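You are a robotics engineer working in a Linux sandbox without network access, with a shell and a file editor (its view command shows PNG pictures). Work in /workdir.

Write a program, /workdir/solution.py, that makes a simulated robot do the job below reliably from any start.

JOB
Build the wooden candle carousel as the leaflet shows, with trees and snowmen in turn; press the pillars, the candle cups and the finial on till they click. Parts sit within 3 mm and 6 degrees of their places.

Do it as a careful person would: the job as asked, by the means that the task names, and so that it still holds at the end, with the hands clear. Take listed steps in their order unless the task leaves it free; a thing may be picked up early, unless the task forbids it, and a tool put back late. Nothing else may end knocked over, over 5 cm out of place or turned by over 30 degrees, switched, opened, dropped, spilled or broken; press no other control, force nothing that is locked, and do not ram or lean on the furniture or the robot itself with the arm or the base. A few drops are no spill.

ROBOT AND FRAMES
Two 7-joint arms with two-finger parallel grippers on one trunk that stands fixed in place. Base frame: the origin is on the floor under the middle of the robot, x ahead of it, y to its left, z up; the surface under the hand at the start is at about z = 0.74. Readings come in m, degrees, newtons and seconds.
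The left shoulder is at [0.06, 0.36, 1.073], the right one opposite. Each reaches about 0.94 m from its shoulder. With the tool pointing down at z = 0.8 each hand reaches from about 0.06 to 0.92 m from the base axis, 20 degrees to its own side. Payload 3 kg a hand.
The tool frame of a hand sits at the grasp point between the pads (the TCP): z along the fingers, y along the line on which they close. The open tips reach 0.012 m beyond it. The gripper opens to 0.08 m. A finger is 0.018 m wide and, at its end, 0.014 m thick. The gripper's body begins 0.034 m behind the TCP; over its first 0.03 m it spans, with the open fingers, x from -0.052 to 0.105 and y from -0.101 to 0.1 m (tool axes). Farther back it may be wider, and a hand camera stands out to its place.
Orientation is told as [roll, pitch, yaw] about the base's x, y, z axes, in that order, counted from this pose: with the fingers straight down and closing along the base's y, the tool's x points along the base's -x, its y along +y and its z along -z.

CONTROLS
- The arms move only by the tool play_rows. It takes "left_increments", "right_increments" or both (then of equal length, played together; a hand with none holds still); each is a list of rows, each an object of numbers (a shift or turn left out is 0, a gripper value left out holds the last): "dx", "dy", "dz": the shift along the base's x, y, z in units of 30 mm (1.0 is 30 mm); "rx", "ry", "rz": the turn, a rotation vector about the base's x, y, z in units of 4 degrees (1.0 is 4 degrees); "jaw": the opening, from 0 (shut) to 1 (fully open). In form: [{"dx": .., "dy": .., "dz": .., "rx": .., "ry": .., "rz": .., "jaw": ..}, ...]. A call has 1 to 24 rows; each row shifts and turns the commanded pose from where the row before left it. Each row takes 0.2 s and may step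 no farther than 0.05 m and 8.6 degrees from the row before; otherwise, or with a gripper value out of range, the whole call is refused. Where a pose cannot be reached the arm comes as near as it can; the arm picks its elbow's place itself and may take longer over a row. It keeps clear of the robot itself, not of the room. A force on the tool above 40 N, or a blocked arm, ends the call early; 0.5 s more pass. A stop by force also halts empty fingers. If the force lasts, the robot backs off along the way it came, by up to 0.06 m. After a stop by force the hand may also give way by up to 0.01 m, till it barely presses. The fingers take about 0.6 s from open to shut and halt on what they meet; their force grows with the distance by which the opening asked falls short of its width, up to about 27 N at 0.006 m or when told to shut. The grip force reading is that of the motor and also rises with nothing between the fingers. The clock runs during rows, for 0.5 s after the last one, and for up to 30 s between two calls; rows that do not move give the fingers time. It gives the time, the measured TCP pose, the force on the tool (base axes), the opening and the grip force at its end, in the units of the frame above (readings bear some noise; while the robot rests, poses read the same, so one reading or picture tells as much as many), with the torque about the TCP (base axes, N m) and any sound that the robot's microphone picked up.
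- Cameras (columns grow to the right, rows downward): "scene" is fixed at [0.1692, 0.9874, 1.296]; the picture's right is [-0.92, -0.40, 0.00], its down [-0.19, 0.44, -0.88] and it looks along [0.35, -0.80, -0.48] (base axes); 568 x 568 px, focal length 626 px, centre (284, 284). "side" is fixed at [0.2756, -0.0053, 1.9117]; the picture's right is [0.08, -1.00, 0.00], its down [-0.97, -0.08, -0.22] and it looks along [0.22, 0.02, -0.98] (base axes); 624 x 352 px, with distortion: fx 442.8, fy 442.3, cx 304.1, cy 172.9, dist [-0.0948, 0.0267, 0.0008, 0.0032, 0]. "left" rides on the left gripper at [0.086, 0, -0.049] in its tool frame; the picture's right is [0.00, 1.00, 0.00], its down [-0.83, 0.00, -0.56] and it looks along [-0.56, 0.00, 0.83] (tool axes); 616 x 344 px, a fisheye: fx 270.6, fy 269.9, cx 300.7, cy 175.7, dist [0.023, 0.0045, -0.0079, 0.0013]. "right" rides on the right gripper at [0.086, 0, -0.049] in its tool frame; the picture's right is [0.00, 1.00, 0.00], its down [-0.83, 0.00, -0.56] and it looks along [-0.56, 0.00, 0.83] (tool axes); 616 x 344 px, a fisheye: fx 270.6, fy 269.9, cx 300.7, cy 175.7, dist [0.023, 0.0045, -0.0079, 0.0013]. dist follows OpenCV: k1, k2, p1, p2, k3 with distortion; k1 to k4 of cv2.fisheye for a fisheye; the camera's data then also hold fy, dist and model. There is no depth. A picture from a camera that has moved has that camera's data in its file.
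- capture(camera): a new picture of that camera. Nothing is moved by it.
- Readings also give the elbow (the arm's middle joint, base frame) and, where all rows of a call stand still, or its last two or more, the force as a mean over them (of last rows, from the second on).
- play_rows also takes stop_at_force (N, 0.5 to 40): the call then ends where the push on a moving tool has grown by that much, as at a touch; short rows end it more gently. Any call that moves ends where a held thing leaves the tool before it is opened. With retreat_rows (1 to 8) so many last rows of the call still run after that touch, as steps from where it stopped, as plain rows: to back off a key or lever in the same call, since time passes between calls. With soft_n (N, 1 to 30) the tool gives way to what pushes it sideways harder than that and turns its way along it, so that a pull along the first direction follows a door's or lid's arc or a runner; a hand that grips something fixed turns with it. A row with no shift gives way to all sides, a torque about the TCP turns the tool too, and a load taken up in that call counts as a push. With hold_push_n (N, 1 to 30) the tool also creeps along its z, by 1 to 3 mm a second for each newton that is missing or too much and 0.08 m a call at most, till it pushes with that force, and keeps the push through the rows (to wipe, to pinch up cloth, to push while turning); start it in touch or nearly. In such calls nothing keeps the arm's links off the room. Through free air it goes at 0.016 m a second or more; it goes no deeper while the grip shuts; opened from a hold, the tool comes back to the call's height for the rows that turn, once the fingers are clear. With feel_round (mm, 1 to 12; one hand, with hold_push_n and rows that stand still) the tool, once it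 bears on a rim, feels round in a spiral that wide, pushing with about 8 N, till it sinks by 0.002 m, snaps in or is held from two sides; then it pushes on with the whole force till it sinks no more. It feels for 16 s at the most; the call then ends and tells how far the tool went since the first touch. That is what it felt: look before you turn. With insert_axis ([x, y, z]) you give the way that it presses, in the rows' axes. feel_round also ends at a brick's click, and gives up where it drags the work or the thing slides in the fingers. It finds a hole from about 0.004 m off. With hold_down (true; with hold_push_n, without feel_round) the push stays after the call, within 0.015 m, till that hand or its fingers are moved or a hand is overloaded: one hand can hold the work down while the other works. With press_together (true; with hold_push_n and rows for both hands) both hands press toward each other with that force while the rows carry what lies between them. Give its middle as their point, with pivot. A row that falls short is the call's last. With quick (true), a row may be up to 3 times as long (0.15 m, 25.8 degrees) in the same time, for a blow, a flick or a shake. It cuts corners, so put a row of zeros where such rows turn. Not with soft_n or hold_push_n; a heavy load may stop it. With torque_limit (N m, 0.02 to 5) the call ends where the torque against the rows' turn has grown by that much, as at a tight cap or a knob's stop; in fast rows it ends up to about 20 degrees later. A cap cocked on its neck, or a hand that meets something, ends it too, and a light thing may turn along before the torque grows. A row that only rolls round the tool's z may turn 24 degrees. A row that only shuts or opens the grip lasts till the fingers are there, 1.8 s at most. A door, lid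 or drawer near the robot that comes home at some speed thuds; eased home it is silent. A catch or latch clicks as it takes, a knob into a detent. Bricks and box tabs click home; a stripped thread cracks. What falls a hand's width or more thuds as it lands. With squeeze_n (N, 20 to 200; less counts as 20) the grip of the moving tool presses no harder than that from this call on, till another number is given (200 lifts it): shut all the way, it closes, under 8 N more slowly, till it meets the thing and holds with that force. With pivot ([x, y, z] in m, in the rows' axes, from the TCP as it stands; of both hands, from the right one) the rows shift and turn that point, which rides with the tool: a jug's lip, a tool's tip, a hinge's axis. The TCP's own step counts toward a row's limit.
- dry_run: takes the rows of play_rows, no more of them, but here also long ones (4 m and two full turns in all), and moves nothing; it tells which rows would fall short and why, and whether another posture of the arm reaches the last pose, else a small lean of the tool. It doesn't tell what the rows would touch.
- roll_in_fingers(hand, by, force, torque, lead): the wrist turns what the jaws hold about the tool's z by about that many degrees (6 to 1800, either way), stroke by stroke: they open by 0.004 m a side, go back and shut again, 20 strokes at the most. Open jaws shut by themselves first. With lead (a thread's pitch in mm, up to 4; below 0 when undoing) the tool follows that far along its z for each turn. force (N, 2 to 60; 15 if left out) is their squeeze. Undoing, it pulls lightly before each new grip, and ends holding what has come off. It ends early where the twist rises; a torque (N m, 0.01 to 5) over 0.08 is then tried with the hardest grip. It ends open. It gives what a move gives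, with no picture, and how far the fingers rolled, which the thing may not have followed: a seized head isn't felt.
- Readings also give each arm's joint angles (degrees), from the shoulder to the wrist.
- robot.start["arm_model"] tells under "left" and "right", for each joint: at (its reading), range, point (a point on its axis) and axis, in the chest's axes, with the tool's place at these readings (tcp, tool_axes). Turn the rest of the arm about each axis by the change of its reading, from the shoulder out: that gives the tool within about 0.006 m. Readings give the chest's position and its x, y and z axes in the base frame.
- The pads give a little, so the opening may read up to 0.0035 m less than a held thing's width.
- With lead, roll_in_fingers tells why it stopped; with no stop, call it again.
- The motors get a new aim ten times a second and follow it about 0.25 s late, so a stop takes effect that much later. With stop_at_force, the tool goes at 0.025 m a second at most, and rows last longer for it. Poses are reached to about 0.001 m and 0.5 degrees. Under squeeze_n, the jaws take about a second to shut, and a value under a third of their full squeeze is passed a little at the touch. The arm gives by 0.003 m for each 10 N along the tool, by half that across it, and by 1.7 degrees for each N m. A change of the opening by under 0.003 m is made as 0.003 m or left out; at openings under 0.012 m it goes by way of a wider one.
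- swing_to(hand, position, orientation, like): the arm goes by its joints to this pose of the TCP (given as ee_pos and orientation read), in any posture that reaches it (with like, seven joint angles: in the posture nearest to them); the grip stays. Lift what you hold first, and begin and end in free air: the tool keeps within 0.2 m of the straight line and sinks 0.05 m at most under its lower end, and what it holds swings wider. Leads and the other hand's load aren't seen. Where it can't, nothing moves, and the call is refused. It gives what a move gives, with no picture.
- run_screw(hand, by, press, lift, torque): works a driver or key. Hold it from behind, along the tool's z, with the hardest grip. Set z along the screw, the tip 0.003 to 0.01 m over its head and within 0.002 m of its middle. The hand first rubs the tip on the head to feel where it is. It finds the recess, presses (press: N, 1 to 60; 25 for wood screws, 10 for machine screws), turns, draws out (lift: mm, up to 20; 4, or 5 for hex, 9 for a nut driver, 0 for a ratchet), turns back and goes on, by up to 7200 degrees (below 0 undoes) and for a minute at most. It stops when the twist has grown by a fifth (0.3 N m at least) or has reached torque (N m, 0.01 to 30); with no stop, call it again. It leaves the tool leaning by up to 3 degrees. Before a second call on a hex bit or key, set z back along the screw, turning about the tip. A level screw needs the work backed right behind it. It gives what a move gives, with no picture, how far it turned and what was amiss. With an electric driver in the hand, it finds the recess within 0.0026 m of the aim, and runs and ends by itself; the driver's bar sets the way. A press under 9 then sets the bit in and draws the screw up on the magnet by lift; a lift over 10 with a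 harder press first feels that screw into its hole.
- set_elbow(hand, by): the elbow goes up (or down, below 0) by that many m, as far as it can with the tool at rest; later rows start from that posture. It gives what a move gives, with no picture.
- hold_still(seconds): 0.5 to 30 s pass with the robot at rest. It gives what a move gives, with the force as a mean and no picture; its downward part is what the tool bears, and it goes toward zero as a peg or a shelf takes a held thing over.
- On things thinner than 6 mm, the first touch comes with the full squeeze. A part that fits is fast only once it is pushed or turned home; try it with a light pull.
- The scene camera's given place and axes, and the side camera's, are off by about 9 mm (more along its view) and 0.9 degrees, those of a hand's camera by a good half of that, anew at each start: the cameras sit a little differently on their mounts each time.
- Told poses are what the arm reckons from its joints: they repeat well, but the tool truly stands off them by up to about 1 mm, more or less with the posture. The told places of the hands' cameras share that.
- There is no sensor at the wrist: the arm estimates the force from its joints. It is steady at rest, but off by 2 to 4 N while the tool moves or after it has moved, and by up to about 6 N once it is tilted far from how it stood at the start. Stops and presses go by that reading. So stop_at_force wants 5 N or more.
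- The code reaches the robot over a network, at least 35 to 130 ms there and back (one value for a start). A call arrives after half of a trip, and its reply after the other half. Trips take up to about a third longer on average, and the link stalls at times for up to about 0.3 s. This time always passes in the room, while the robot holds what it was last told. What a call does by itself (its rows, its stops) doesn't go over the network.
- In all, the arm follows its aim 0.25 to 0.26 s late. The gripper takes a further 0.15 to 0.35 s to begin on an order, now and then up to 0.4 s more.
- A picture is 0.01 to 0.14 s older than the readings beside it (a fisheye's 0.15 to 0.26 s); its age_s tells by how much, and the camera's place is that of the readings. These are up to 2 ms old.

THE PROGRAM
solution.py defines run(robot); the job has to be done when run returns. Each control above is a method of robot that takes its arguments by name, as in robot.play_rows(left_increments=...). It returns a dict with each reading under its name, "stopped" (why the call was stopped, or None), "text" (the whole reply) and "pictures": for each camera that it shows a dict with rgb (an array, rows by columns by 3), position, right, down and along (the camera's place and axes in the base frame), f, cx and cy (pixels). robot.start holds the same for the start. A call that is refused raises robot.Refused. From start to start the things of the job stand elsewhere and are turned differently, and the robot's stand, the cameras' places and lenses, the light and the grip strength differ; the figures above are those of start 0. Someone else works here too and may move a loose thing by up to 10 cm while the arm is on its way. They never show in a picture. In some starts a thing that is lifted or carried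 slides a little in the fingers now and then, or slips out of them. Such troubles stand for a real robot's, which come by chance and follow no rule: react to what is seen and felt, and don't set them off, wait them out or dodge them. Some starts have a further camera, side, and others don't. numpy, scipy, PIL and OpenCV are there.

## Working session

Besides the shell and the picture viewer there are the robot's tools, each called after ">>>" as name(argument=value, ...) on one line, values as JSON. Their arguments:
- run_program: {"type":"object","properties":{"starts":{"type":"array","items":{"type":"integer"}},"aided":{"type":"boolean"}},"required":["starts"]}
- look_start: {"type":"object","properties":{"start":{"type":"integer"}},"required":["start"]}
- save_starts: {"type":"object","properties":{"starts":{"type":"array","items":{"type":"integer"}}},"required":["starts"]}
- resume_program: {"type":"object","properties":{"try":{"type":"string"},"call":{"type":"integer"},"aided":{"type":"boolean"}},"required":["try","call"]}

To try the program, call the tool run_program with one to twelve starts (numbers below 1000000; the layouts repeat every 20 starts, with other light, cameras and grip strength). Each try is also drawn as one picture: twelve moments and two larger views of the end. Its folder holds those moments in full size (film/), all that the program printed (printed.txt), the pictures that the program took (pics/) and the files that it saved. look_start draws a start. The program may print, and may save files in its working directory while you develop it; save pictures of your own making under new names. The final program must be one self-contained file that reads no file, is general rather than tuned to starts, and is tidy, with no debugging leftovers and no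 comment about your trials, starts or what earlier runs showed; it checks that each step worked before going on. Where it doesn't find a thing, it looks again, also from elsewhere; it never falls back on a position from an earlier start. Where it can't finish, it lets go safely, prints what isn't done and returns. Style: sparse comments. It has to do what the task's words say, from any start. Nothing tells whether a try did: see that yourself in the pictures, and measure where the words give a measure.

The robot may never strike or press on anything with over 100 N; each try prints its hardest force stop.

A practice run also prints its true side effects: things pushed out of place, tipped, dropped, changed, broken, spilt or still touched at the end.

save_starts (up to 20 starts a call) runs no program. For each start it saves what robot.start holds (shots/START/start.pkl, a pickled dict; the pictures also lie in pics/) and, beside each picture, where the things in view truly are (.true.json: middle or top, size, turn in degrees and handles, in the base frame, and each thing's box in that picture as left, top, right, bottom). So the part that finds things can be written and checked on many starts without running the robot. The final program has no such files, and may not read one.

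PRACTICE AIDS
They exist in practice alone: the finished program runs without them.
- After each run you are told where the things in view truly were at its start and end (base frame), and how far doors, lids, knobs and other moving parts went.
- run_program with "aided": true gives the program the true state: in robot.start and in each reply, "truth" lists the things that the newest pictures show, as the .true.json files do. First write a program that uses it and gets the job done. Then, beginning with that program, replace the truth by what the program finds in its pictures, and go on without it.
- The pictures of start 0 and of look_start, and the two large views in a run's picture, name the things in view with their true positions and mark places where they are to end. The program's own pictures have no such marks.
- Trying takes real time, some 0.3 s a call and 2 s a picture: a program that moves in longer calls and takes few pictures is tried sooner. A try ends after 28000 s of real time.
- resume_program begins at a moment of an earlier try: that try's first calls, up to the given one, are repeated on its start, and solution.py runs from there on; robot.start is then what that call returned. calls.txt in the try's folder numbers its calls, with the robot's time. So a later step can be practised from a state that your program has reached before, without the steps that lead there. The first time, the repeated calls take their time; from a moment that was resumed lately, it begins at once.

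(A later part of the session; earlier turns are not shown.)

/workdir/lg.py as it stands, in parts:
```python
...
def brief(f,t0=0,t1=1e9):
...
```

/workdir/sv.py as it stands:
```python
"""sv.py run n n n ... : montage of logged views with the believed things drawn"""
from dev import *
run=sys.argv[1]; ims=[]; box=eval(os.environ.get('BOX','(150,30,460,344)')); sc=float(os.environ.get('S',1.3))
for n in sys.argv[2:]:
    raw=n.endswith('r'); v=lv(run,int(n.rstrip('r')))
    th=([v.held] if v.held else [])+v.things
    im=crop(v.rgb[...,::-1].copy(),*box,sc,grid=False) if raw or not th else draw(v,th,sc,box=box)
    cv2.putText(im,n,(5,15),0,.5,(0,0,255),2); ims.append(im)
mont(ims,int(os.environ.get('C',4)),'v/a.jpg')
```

>>> run_program(starts=[110,111,112,113,114,115])

```text
start 110: the program ran to its end; ended at 3401 s after 1701 calls; force stops 0; side effects: none; picture: runs/009_start110/film.png
truly, at the start (base frame, m): carousel base middle [0.676, 0.097, 0.761], turned -88.0 degrees; carousel turntable middle [0.808, 0.297, 0.835], turned 87.0 degrees; wooden snowman middle [0.823, -0.229, 0.77], turned 109.0 degrees; red candle middle [0.678, -0.11, 0.779], turned -90.0 degrees; wooden fir tree middle [0.52, -0.449, 0.771], turned 10.0 degrees; red candle middle [0.678, -0.17, 0.779], turned -90.0 degrees; wooden snowman middle [0.469, 0.01, 0.77], turned 23.0 degrees; red candle middle [0.678, -0.23, 0.779], turned -90.0 degrees; wooden fir tree middle [0.541, -0.201, 0.771], turned -120.0 degrees; red candle middle [0.678, -0.29, 0.779], turned -90.0 degrees; carousel top frame middle [0.797, 0.476, 0.751], turned 91.0 degrees; carousel fan middle [0.605, 0.513, 0.757], turned 178.0 degrees; carousel pillar middle [0.742, -0.11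, 0.81], turned -90.0 degrees; candle cup middle [0.521, 0.066, 0.754], turned -81.0 degrees; carousel pillar middle [0.742, -0.17, 0.81], turned -90.0 degrees; candle cup middle [0.506, -0.128, 0.754], turned 126.0 degrees
truly, at the end (base frame, m): carousel base middle [0.678, 0.097, 0.761], turned -88.0 degrees; carousel turntable middle [0.678, 0.097, 0.86], turned 7.0 degrees; wooden snowman middle [0.682, 0.065, 0.804], turned 78.0 degrees; red candle middle [0.675, 0.185, 0.81], turned -97.0 degrees; wooden fir tree middle [0.646, 0.093, 0.805], turned -70.0 degrees; red candle middle [0.589, 0.094, 0.81], turned -78.0 degrees; wooden snowman middle [0.674, 0.128, 0.804], turned 173.0 degrees; red candle middle [0.68, 0.008, 0.81], turned -90.0 degrees; wooden fir tree middle [0.709, 0.101, 0.805], turned 160.0 degrees; red candle middle [0.765, 0.099, 0.81], turned 161.0 degrees; carousel top frame middle [0.62, 0.173, 0.811], turned 119.0 degrees; carousel fan middle [0.605, 0.513, 0.757], turned 178.0 degrees; carousel pillar middle [0.723, 0.145, 0.825], turned -149.0 degrees; candle cup middle [0.766, 0.1, 0.776], turned -95.0 degrees; carousel pillar middle [0.632, 0.049, 0.825], turned -89.0 degrees; candle cup middle [0.675, 0.185, 0.776], turned 137.0 degrees
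the cup is not where it was; looking again
the cup is not where it was; looking again
the cup is not where it was; looking again
dropped; looking again
dropped; looking again
not found: frame; looking again
not found: frame; looking again
not found: frame; looking again
not found: frame; looking again
not found: frame; looking again
not found: frame; looking again
not found: frame; looking again
Not done: candle, frame, fan, finial

start 111: the program ran to its end; ended at 1408 s after 777 calls; force stops 0; side effects: none; picture: runs/009_start111/film.png
truly, at the start (base frame, m): carousel base middle [0.506, 0.047, 0.761], turned -91.0 degrees; carousel turntable middle [0.642, 0.268, 0.835], turned -172.0 degrees; wooden snowman middle [0.415, -0.314, 0.77], turned 151.0 degrees; red candle middle [0.536, -0.111, 0.779], turned -91.0 degrees; wooden fir tree middle [0.33, -0.175, 0.771], turned -77.0 degrees; red candle middle [0.535, -0.171, 0.779], turned -91.0 degrees; wooden snowman middle [0.686, -0.069, 0.77], turned -54.0 degrees; red candle middle [0.534, -0.231, 0.779], turned -91.0 degrees; wooden fir tree middle [0.704, -0.163, 0.771], turned -154.0 degrees; red candle middle [0.533, -0.291, 0.779], turned -91.0 degrees; carousel top frame middle [0.702, 0.471, 0.751], turned -81.0 degrees; carousel fan middle [0.424, 0.484, 0.757], turned -154.0 degrees; carousel pillar middle [0.6, -0.113, 0.81], turned -91.0 degrees; candle cup middle [0.34, -0.119, 0.754], turned -143.0 degrees; carousel pillar middle [0.599, -0.173, 0.81], turned -91.0 degrees; candle cup middle [0.347, 0.058, 0.754], turned -98.0 degrees
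truly, at the end (base frame, m): carousel base middle [0.505, 0.049, 0.761], turned -91.0 degrees; carousel turntable middle [0.504, 0.049, 0.86], turned -36.0 degrees; wooden snowman middle [0.486, 0.023, 0.804], turned -36.0 degrees; red candle middle [0.416, 0.051, 0.81], turned 150.0 degrees; wooden fir tree middle [0.478, 0.068, 0.805], turned 36.0 degrees; red candle middle [0.507, 0.137, 0.81], turned -91.0 degrees; wooden snowman middle [0.523, 0.075, 0.804], turned -55.0 degrees; red candle middle [0.593, 0.046, 0.81], turned -92.0 degrees; wooden fir tree middle [0.53, 0.03, 0.805], turned -106.0 degrees; red candle middle [0.503, -0.039, 0.81], turned -139.0 degrees; carousel top frame middle [0.505, 0.05, 0.888], turned -92.0 degrees; carousel fan middle [0.504, 0.049, 0.929], turned -155.0 degrees; carousel pillar middle [0.459, 0.097, 0.825], turned -91.0 degrees; candle cup middle [0.593, 0.047, 0.776], turned -144.0 degrees; carousel pillar middle [0.552, 0.095, 0.825], turned -92.0 degrees; candle cup middle [0.417, 0.051, 0.776], turned -137.0 degrees
dropped; looking again
dropped; looking again
dropped; looking again
dropped; looking again
The carousel is built.

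start 112: the program ran to its end; ended at 1736 s after 923 calls; force stops 0; side effects: none; picture: runs/009_start112/film.png
truly, at the start (base frame, m): carousel base middle [0.517, 0.226, 0.761], turned 93.0 degrees; carousel turntable middle [0.708, 0.359, 0.835], turned -87.0 degrees; wooden snowman middle [0.701, 0.207, 0.77], turned 162.0 degrees; red candle middle [0.573, 0.055, 0.779], turned -82.0 degrees; wooden fir tree middle [0.863, -0.153, 0.771], turned -84.0 degrees; red candle middle [0.582, -0.004, 0.779], turned -82.0 degrees; wooden snowman middle [0.562, -0.207, 0.77], turned -104.0 degrees; red candle middle [0.59, -0.064, 0.779], turned -82.0 degrees; wooden fir tree middle [0.487, -0.005, 0.771], turned 12.0 degrees; red candle middle [0.598, -0.123, 0.779], turned -82.0 degrees; carousel top frame middle [0.859, 0.539, 0.751], turned -91.0 degrees; carousel fan middle [0.524, 0.592, 0.757], turned -93.0 degrees; carousel pillar middle [0.637, 0.064, 0.81], turned -82.0 degrees; candle cup middle [0.535, -0.281, 0.754], turned 127.0 degrees; carousel pillar middle [0.645, 0.004, 0.81], turned -82.0 degrees; candle cup middle [0.43, -0.125, 0.754], turned -14.0 degrees
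truly, at the end (base frame, m): carousel base middle [0.516, 0.226, 0.761], turned 92.0 degrees; carousel turntable middle [0.516, 0.225, 0.86], turned -6.0 degrees; wooden snowman middle [0.484, 0.229, 0.804], turned -131.0 degrees; red candle middle [0.52, 0.138, 0.81], turned -83.0 degrees; wooden fir tree middle [0.513, 0.194, 0.805], turned -37.0 degrees; red candle middle [0.428, 0.222, 0.81], turned -70.0 degrees; wooden snowman middle [0.548, 0.222, 0.804], turned -24.0 degrees; red candle middle [0.513, 0.314, 0.81], turned -82.0 degrees; wooden fir tree middle [0.519, 0.257, 0.805], turned 43.0 degrees; red candle middle [0.604, 0.229, 0.81], turned -82.0 degrees; carousel top frame middle [0.516, 0.225, 0.888], turned -178.0 degrees; carousel fan middle [0.516, 0.225, 0.929], turned -93.0 degrees; carousel pillar middle [0.561, 0.274, 0.825], turned -82.0 degrees; candle cup middle [0.52, 0.138, 0.776], turned 116.0 degrees; carousel pillar middle [0.468, 0.27, 0.825], turned -81.0 degrees; candle cup middle [0.604, 0.229, 0.776], turned -15.0 degrees
not found: snowman; looking again
dropped; looking again
dropped; looking again
the candle does not go on; looking again
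dropped; looking again
dropped; looking again
The carousel is built.

start 113: the program ran to its end; ended at 1799 s after 959 calls; force stops 0; side effects: none; picture: runs/009_start113/film.png
truly, at the start (base frame, m): carousel base middle [0.498, 0.107, 0.761], turned -32.0 degrees; carousel turntable middle [0.74, 0.223, 0.835], turned -63.0 degrees; wooden snowman middle [0.744, 0.069, 0.77], turned 122.0 degrees; red candle middle [0.632, -0.158, 0.779], turned -85.0 degrees; wooden fir tree middle [0.499, -0.193, 0.771], turned 172.0 degrees; red candle middle [0.637, -0.218, 0.779], turned -85.0 degrees; wooden snowman middle [0.746, -0.004, 0.77], turned 74.0 degrees; red candle middle [0.643, -0.278, 0.779], turned -85.0 degrees; wooden fir tree middle [0.486, -0.421, 0.771], turned 51.0 degrees; red candle middle [0.648, -0.337, 0.779], turned -85.0 degrees; carousel top frame middle [0.723, 0.488, 0.751], turned 71.0 degrees; carousel fan middle [0.496, 0.429, 0.757], turned 96.0 degrees; carousel pillar middle [0.696, -0.152, 0.81], turned -85.0 degrees; candle cup middle [0.565, -0.16, 0.754], turned -131.0 degrees; carousel pillar middle [0.701, -0.212, 0.81], turned -85.0 degrees; candle cup middle [0.664, -0.421, 0.754], turned 37.0 degrees
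truly, at the end (base frame, m): carousel base middle [0.499, 0.105, 0.761], turned -33.0 degrees; carousel turntable middle [0.499, 0.105, 0.86], turned 138.0 degrees; wooden snowman middle [0.477, 0.082, 0.804], turned -110.0 degrees; red candle middle [0.451, 0.031, 0.81], turned 86.0 degrees; wooden fir tree middle [0.522, 0.084, 0.805], turned 64.0 degrees; red candle middle [0.547, 0.179, 0.81], turned -149.0 degrees; wooden snowman middle [0.52, 0.129, 0.804], turned 15.0 degrees; red candle middle [0.573, 0.057, 0.81], turned -85.0 degrees; wooden fir tree middle [0.475, 0.127, 0.805], turned -105.0 degrees; red candle middle [0.425, 0.153, 0.81], turned -73.0 degrees; carousel top frame middle [0.499, 0.105, 0.888], turned 57.0 degrees; carousel fan middle [0.499, 0.105, 0.929], turned 95.0 degrees; carousel pillar middle [0.513, 0.04, 0.825], turned -83.0 degrees; candle cup middle [0.451, 0.031, 0.776], turned -111.0 degrees; carousel pillar middle [0.485, 0.17, 0.825], turned 105.0 degrees; candle cup middle [0.425, 0.153, 0.776], turned 97.0 degrees
dropped; looking again
dropped; looking again
dropped; looking again
dropped; looking again
the finial is not in the fingers as it should be; looking again
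the base is not in sight; looking again
the base is not in sight; looking again
The carousel is built.

start 114: the program ran to its end; ended at 4398 s after 2293 calls; force stops 1, the hardest at 40 N; side effects: none; picture: runs/009_start114/film.png
truly, at the start (base frame, m): carousel base middle [0.555, 0.205, 0.761], turned -88.0 degrees; carousel turntable middle [0.697, 0.401, 0.835], turned -65.0 degrees; wooden snowman middle [0.661, -0.283, 0.77], turned 5.0 degrees; red candle middle [0.572, -0.012, 0.779], turned -92.0 degrees; wooden fir tree middle [0.48, 0.022, 0.771], turned -41.0 degrees; red candle middle [0.571, -0.072, 0.779], turned -92.0 degrees; wooden snowman middle [0.732, 0.114, 0.77], turned 149.0 degrees; red candle middle [0.569, -0.131, 0.779], turned -92.0 degrees; wooden fir tree middle [0.739, -0.015, 0.771], turned -4.0 degrees; red candle middle [0.567, -0.191, 0.779], turned -92.0 degrees; carousel top frame middle [0.69, 0.588, 0.751], turned 179.0 degrees; carousel fan middle [0.465, 0.517, 0.757], turned 43.0 degrees; carousel pillar middle [0.636, -0.013, 0.81], turned -92.0 degrees; candle cup middle [0.383, -0.062, 0.754], turned 78.0 degrees; carousel pillar middle [0.635, -0.073, 0.81], turned -92.0 degrees; candle cup middle [0.496, -0.163, 0.754], turned -46.0 degrees
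truly, at the end (base frame, m): carousel base middle [0.556, 0.206, 0.761], turned -88.0 degrees; carousel turntable middle [0.556, 0.206, 0.86], turned 94.0 degrees; wooden snowman middle [0.554, 0.237, 0.804], turned -90.0 degrees; red candle middle [0.697, 0.079, 0.771], turned -47.0 degrees; wooden fir tree middle [0.524, 0.203, 0.805], turned 116.0 degrees; red candle middle [0.42, -0.081, 0.771], turned 9.0 degrees; wooden snowman middle [0.559, 0.173, 0.804], turned 38.0 degrees; red candle middle [0.644, 0.209, 0.81], turned -93.0 degrees; wooden fir tree middle [0.588, 0.208, 0.805], turned -121.0 degrees; red candle middle [0.567, -0.191, 0.779], turned -92.0 degrees; carousel top frame middle [0.69, 0.588, 0.751], turned 179.0 degrees; carousel fan middle [0.465, 0.517, 0.757], turned 43.0 degrees; carousel pillar middle [0.604, 0.161, 0.825], turned -93.0 degrees; candle cup middle [0.553, 0.294, 0.776], turned 122.0 degrees; carousel pillar middle [0.508, 0.25, 0.825], turned -92.0 degrees; candle cup middle [0.559, 0.118, 0.776], turned -91.0 degrees
not found: snowman; looking again
dropped; looking again
dropped; looking again
the tree is not in the fingers as it should be; looking again
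dropped; looking again
dropped; looking again
the cup was missed; looking again
the right arm finds no way; looking again
the carousel is not where it was; looking again
the carousel is not where it was; looking again
the candle does not go on; looking again
the candle does not go on; looking again
the candle does not go on; looking again
the candle does not go on; looking again
the candle does not go on; looking again
the candle does not go on; looking again
the candle does not go on; looking again
the candle does not go on; looking again
the candle does not go on; looking again
the candle does not go on; looking again
no way to move the tree; looking again
no way to move the tree; looking again
no way to move the tree; looking again
the right arm stopped: stopped in row 21 (right hand): the force on the tool passed its limit at 40 N (the readings are from after the stop); the commanded pose is now the measured one; looking again
Not done: tree and snowman, candle, frame, fan, finial

start 115: the program ran to its end; ended at 2208 s after 1138 calls; force stops 0; side effects: none; picture: runs/009_start115/film.png
truly, at the start (base frame, m): carousel base middle [0.612, 0.022, 0.761], turned -78.0 degrees; carousel turntable middle [0.732, 0.281, 0.835], turned -93.0 degrees; wooden snowman middle [0.43, -0.02, 0.77], turned 138.0 degrees; red candle middle [0.658, -0.175, 0.779], turned -94.0 degrees; wooden fir tree middle [0.848, -0.359, 0.771], turned -110.0 degrees; red candle middle [0.654, -0.235, 0.779], turned -94.0 degrees; wooden snowman middle [0.497, -0.173, 0.77], turned 146.0 degrees; red candle middle [0.649, -0.295, 0.779], turned -94.0 degrees; wooden fir tree middle [0.448, -0.138, 0.771], turned -160.0 degrees; red candle middle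 [0.644, -0.355, 0.779], turned -94.0 degrees; carousel top frame middle [0.854, 0.421, 0.751], turned -68.0 degrees; carousel fan middle [0.486, 0.451, 0.757], turned -41.0 degrees; carousel pillar middle [0.722, -0.18, 0.81], turned -94.0 degrees; candle cup middle [0.431, -0.272, 0.754], turned -45.0 degrees; carousel pillar middle [0.717, -0.24, 0.81], turned -94.0 degrees; candle cup middle [0.453, -0.375, 0.754], turned -167.0 degrees
truly, at the end (base frame, m): carousel base middle [0.607, 0.022, 0.761], turned -82.0 degrees; carousel turntable middle [0.606, 0.022, 0.86], turned 9.0 degrees; wooden snowman middle [0.601, 0.054, 0.804], turned -158.0 degrees; red candle middle [0.594, 0.11, 0.81], turned -131.0 degrees; wooden fir tree middle [0.638, 0.027, 0.805], turned 28.0 degrees; red candle middle [0.694, 0.035, 0.81], turned -83.0 degrees; wooden snowman middle [0.611, -0.009, 0.804], turned 148.0 degrees; red candle middle [0.62, -0.065, 0.81], turned -94.0 degrees; wooden fir tree middle [0.575, 0.018, 0.805], turned -37.0 degrees; red candle middle [0.52, 0.01, 0.81], turned -154.0 degrees; carousel top frame middle [0.607, 0.023, 0.888], turned -172.0 degrees; carousel fan middle [0.607, 0.023, 0.929], turned -40.0 degrees; carousel pillar middle [0.646, 0.075, 0.825], turned 140.0 degrees; candle cup middle [0.694, 0.035, 0.776], turned -66.0 degrees; carousel pillar middle [0.567, -0.03, 0.825], turned -100.0 degrees; candle cup middle [0.594, 0.11, 0.776], turned 179.0 degrees
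dropped; looking again
dropped; looking again
dropped; looking again
the right arm stopped: stopped in row 7 (right hand): the arm was blocked (forearm on something outside); the commanded pose is now the measured one; looking again
the pillar was missed; looking again
the pillar was missed; looking again
the pillar was missed; looking again
the right arm stopped: stopped in row 5 (right hand): the held thing left the tool; the commanded pose is now the measured one; looking again
dropped; looking again
the cup is not in the fingers as it should be; looking again
The carousel is built.
```

```bash
cd /workdir; cat > tb.py <<'E'
"""only the lines with trouble"""
import sys,glob,re
from lg import brief
for f in sorted(glob.glob('/workdir/runs/'+sys.argv[1]+'*/log.txt')):
    print(f.split('/')[-2]); L=re.sub(r'( D\([^)]*\))\1+',r'\1+',brief(f,*map(float,sys.argv[2:]))).splitlines()
    for l in L:
        if '!!' in l or 'GRIP' in l or l.startswith('   ex') or len(re.findall(r' P-?\d',l))>2 or re.search(r' c\d\d',l): print(re.sub(r' (P[-\d.]+)( P[-\d.]+){3,}( P[-\d.]+)',lambda m:' %s..x%d..%s'%(m[1],m[0].count('P'),m[3]),re.sub(r'SLID\S+ \[[^]]*\] \[[^]]*\]','SLID',l))[:230])
E
python3 tb.py 009_start110 0 1900; python3 tb.py 009_start114 0 3000
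```

```text
009_start110
   ex 4 <544 245 750 tip84 179> [0.98 <543 246 750 tip84 179> 0.97 <543 246 750 tip83 179> 0.97 <543 246 750 tip84 179>]
337 r snowman c3.4 p0/0: GRIP31 #45
737 r cup c30.6 p-8/-8: #89
777 l cup c30.0 p-8/-8: #91 at0.24 !! the cup is not where it was
   ex 4 <540 -81 741 tip0 0> [0.82 <540 -80 741 tip0 0> 0.81 <540 -80 741 tip0 0> 0.62 <541 -79 768 tip173 -135>]
906 l cup c30.0 p-8/-8: #106 SLID
937 l cup c30.0 p-8/-8: #108
962 l cup c30.0 p-8/-8: #110 SLID
987 l cup c30.0 p-8/-8: #112
1011 l cup c30.0 p-8/-8: #114
1041 l cup c30.0 p-8/-8: #116 SLID
1071 l cup c30.0 p-8/-8: #118 SLID
1101 l cup c30.0 p-8/-8: #120
1130 l cup c30.0 p-8/-8: #122
1160 l cup c30.0 p-8/-8: #124
1186 l cup c30.0 p-8/-8: #126
1218 l cup c30.0 p-8/-8: #128 SLID
1247 l cup c30.0 p-8/-8: #130
1275 l cup c30.0 p-8/-8: #132
1305 l cup c30.0 p-8/-8: #134 SLID
1333 l cup c30.0 p-8/-8: #136 SLID
1363 l cup c30.0 p-8/-8: #138
1389 l cup c30.0 p-8/-8: #140
1422 l cup c30.0 p-8/-8: #142
1449 l cup c30.0 p-8/-8: #144
1477 l cup c30.0 p-8/-8: #146 SLID
1507 l cup c30.0 p-8/-8: #148 SLID
1537 l cup c30.0 p-8/-8: #150 SLID
1569 l cup c30.0 p-8/-8: #152 SLID
1598 l cup c30.0 p-8/-8: #154 SLID
1627 l cup c30.0 p-8/-8: #156
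1657 l cup c30.0 p-8/-8: #158
1684 l cup c30.0 p-8/-8: #160
1712 l cup c30.0 p-8/-8: #162 SLID
1737 l cup c30.0 p-8/-8: #164
1768 l cup c30.0 p-8/-8: #166 at0.30 !! the cup is not where it was
   ex 4 <520 -143 741 tip0 0> [0.82 <520 -142 741 tip0 0> 0.81 <520 -142 741 tip0 0> 0.65 <520 -142 770 tip178 -100>]
1872 l cup c30.0 p-8/-8: #181 at0.00 !! the cup is not where it was
009_start114
   ex 4 <497 -166 767 tip167 59> [0.88 <496 -162 741 tip0 -42> 0.59 <494 -163 769 tip171 15> 0.56 <496 -160 769 tip172 -73>]
   ex 4 <382 -64 768 tip167 34> [0.79 <384 -61 741 tip0 0> 0.59 <384 -59 771 tip171 -97> 0.56 <388 -58 766 tip156 -147>]
   ex 4 <383 1 768 tip172 47> [0.67 <382 2 771 tip175 127> 0.58 <383 5 769 tip167 -136> 0.57 <382 6 769 tip168 -102>]
   ex 4 <480 21 741 tip0 0> [0.74 <480 22 741 tip0 0> 0.74 <480 22 742 tip0 0> 0.74 <480 22 742 tip0 152>]
   ex 4 <784 369 762 tip105 -85> [0.16 <818 320 841 tip107 91> 0.15 <839 364 874 tip153 155> 0.14 <782 343 805 tip67 38>]
   ex 4 <419 166 750 tip83 -145> [0.99 <419 166 750 tip83 -146> 0.95 <419 166 749 tip81 -146> 0.64 <422 162 751 tip85 -159>]
   ex 5 None [0.26 <440 42 905 tip90 133> 0.24 <449 83 910 tip96 -154> 0.20 <394 59 880 tip59 89>]
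   ex 5 None [0.14 <756 -25 883 tip91 -122> 0.14 <547 -269 871 tip56 35> 0.13 <467 -268 883 tip79 9>] !! not found: snowman
509 r snowman c0.4 p-36/-36: #70 !thud !! DROP snowman r185 h104 !! dropped
675 l snowman c3.4 p-30/-30: #89 !thud !! DROP snowman r32 h113 !! dropped
   ex 4 <541 264 777 tip95 41> [0.72 <542 264 777 tip96 41> 0.71 <542 264 777 tip96 41> 0.17 <550 274 756 tip49 38>]
790 l snowman c4.4 p0/0: GRIP31 #105 at0.51 SLID
877 l tree c3.4 p-8/-8: #114 h.26 !! the tree is not in the fingers as it should be
   ex 4 <660 402 742 tip0 0> [0.75 <659 401 742 tip0 0> 0.75 <659 401 742 tip0 0> 0.75 <660 401 742 tip0 -130>]
1030 l tree c0.5 p-36/-36: #132 !thud !! DROP tree r32 h93 !! dropped
1128 l snowman c4.1 p-33/-33: #146 !thud !! DROP snowman r33 h143 !! dropped
   ex 4 <586 246 785 tip103 -13> [0.75 <586 245 784 tip103 -12> 0.75 <586 245 784 tip103 -12> 0.17 <611 216 757 tip98 47>]
1250 l snowman c4.7 p28/0: GRIP31 #162 SLID
1514 l cup c0.7 p-16/-16: #191 !! the cup was missed
1722 r cup c16.5 p-36/27: #217 at0.62 h.53 SLID
1760 r cup c8.7 p-36/77: #219 at0.64 h.55 SLID P3.2 C0.8 [-0.4 -0.1 1.0] 3.6 !! the right arm finds no way turn-5.61 t.33 !! the carousel is not where it was t.30 !! the carousel is not where it was turn11.90 press <cup 468.1 202.
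2128 r candle c0.4 p-8/-8: #267 P12.1..x13.. P12.0 !! the candle does not go on turn-5.16
   ex 4 <697 78 741 tip0 0> [1.00 <696 79 741 tip0 -76> 1.00 <696 79 741 tip0 0> 0.99 <696 79 741 tip0 0>]
2317 r candle c0.4 p-16/-16: #285 P12.7..x13.. P12.9 !! the candle does not go on turn-6.22
   ex 4 <698 79 740 tip0 0> [1.01 <697 79 741 tip0 69> 1.01 <697 79 741 tip0 0> 1.01 <697 79 741 tip0 0>]
2503 r candle c0.5 p-16/-16: #303 P12.2..x13.. P12.4 !! the candle does not go on turn4.37
   ex 4 <698 80 741 tip0 0> [0.97 <697 80 742 tip0 0> 0.97 <697 80 741 tip0 0> 0.95 <697 80 742 tip0 85>]
2681 r candle c0.4 p-16/-16: #321 P12.9..x13.. P12.8 !! the candle does not go on turn-5.36
   ex 4 <698 78 741 tip0 0> [0.99 <697 79 742 tip0 44> 0.98 <697 79 742 tip0 0> 0.97 <697 79 741 tip0 0>]
2860 l candle c0.7 p28/0: GRIP22 #339
2890 l candle c1.3 p-16/-16: #341 t.44 t.37 P13.1..x8.. P0.9 t.64 C0.9 [-0.5 0.1 0.8] 0.1
2948 r candle c0.4 p-16/-16: #346 P12.7..x7.. P12.7
```

```bash
cd /workdir && grep -E "found (cup|snowman|tree|leaflet)|calibrate|examined" runs/009_start114/log.txt | awk '$1<400 || ($1>1500 && $1<1730)' | cut -c1-260 | grep -v "found tree" | head -32; awk '$1>1510 && $1<1545' runs/009_start114/log.txt | grep -E "move|at pick|play" | cut -c1-170 | head -8;  BOX="(0,0,616,344)" S=0.85 C=3 python3 sv.py 009_start114 1r 3r 4r 8r 9r 10r 29r 30r 191
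```

```text
52.8 found leaflet [0.68 <leaflet 786.4 177.6 741.5 tip0.0 2.1>]
52.8 found cup [0.61 <cup 497.0 -166.7 767.8 tip167.8 59.5> 0.54 <cup 382.8 -64.3 768.5 tip167.2 34.9> 0.51 <cup 423.0 -170.2 741.1 tip0.0 0.0> 0.49 <cup 383.4 1.2 768.6 tip172.3 47.6>]
52.8 found snowman [0.61 <snowman 734.6 112.1 740.7 tip0.0 0.0> 0.52 <snowman 784.1 369.3 762.0 tip105.7 -85.9>]
119.4 calibrate right 10 0.88 <base 556.1 205.3 742.4 tip0.0 2.4 S> [2.31 0.54 -3.10 9.31 -0.49 -2.90]
162.4 calibrate left 10 0.92 <base 555.5 205.4 742.3 tip0.0 2.4 S> [0.79 -3.40 2.19 0.66 -4.32 9.96]
190.6 examined 4 <cup 497.0 -166.7 767.8 tip167.8 59.5> [0.88 <cup 496.7 -162.5 741.6 tip0.4 -42.1> 0.59 <cup 494.6 -163.2 769.3 tip171.4 15.6> 0.56 <cup 496.4 -160.7 769.5 tip172.1 -73.5>]
217.3 examined 4 <cup 382.8 -64.3 768.5 tip167.2 34.9> [0.79 <cup 384.0 -61.9 741.9 tip0.0 0.0> 0.59 <cup 384.3 -59.5 771.0 tip171.7 -97.0> 0.56 <cup 388.2 -58.8 766.4 tip156.0 -147.3>]
253.8 examined 4 <cup 383.4 1.2 768.6 tip172.3 47.6> [0.67 <cup 382.1 2.4 771.9 tip175.4 127.7> 0.58 <cup 383.9 5.5 769.9 tip167.2 -136.8> 0.57 <cup 382.2 6.1 769.2 tip168.7 -102.4>]
278.6 examined 4 <tree 480.4 21.1 741.1 tip0.0 0.0> [0.74 <tree 480.2 22.2 741.9 tip0.0 0.0> 0.74 <tree 480.2 22.2 742.0 tip0.0 0.0> 0.74 <tree 480.3 22.2 742.0 tip0.1 152.7>]
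303.2 examined 4 <snowman 784.1 369.3 762.0 tip105.7 -85.9> [0.16 <snowman 818.3 320.9 841.0 tip107.3 91.5> 0.15 <snowman 839.8 364.8 874.4 tip153.8 155.5> 0.14 <snowman 782.2 343.3 805.4 tip67.5 38.7>]
348.0 examined 4 <finial 419.3 166.8 750.6 tip83.5 -145.5> [0.99 <finial 419.6 166.4 750.4 tip83.7 -146.7> 0.95 <finial 419.5 166.4 749.7 tip81.7 -146.7> 0.64 <finial 422.0 162.0 751.0 tip85.3 -159.2>]
381.6 examined 5 None [0.26 <snowman 440.3 42.0 905.2 tip90.3 133.1> 0.24 <snowman 449.8 83.5 910.0 tip96.9 -154.1> 0.20 <snowman 394.8 59.0 880.9 tip59.3 89.4>]
1580.0 found leaflet [0.99 <leaflet 785.0 178.5 743.0 tip0.0 2.3>]
1580.0 found cup [0.86 <cup 383.7 -62.1 742.0 tip0.0 0.0> 0.78 <cup 380.9 1.2 769.3 tip173.2 69.0> 0.76 <cup 420.1 -169.7 741.4 tip0.0 0.0> 0.74 <cup 469.1 -89.1 741.7 tip0.0 0.0>]
1580.0 found snowman [0.95 <snowman 553.6 237.0 776.0 tip0.0 0.0 S> 0.93 <snowman 558.7 173.2 776.0 tip0.0 0.0 S>]
1512.0   play r 24  [425.1 -606.3 982.5|0.0 -0.5 0.2] F [0.30 -1.00 2.30] w34.2 q [-5 -13 -29 146 -8 46 -28]   
1514.0   play r 7  [420.0 -658.6 1099.4|-0.4 0.0 0.2] F [-0.60 -0.90 0.80] w34.2 q [-8 -17 -29 131 -10 65 -32]   
1514.8   play r 0 elbow [420.1 -658.7 1099.3|-0.4 0.0 0.2] F [-0.70 -1.10 0.80] w34.2 q [-8 -17 -29 131 -10 65 -32]   [right hand out of reach, approached as far as the a
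1514.8 move cost 0.7 left <cup 496.8 -162.7 741.3 tip0.4 -42.1> pick [497.0 -162.8 770.9|0.0 -16.0 -180.0] -> <cup 644.5 208.9 763.4 tip0.0 0.0> place [644.5 209.0 793.0|
1520.3   play l 24  [486.7 -52.5 982.6|-0.4 -13.8 -156.4] F [-1.20 -2.50 -1.00] w36.8 q [27 17 15 109 9 61 -120]   
1522.9   play l 10  [497.3 -162.0 831.3|-0.4 -15.9 -180.2] F [-1.80 -1.60 -0.80] w36.8 q [34 48 18 83 -2 61 -132]   
1523.8   play l 0 elbow [497.3 -162.0 831.5|-0.4 -15.9 -180.2] F [-1.80 -1.70 -0.70] w36.8 q [34 48 18 83 -2 61 -132]   [left hand out of reach, approached as far as the 
1523.8 at pick 0.88 <cup 496.8 -162.7 741.3 tip0.4 -42.1> <cup 495.3 -162.3 741.6 tip0.4 -42.1>
```

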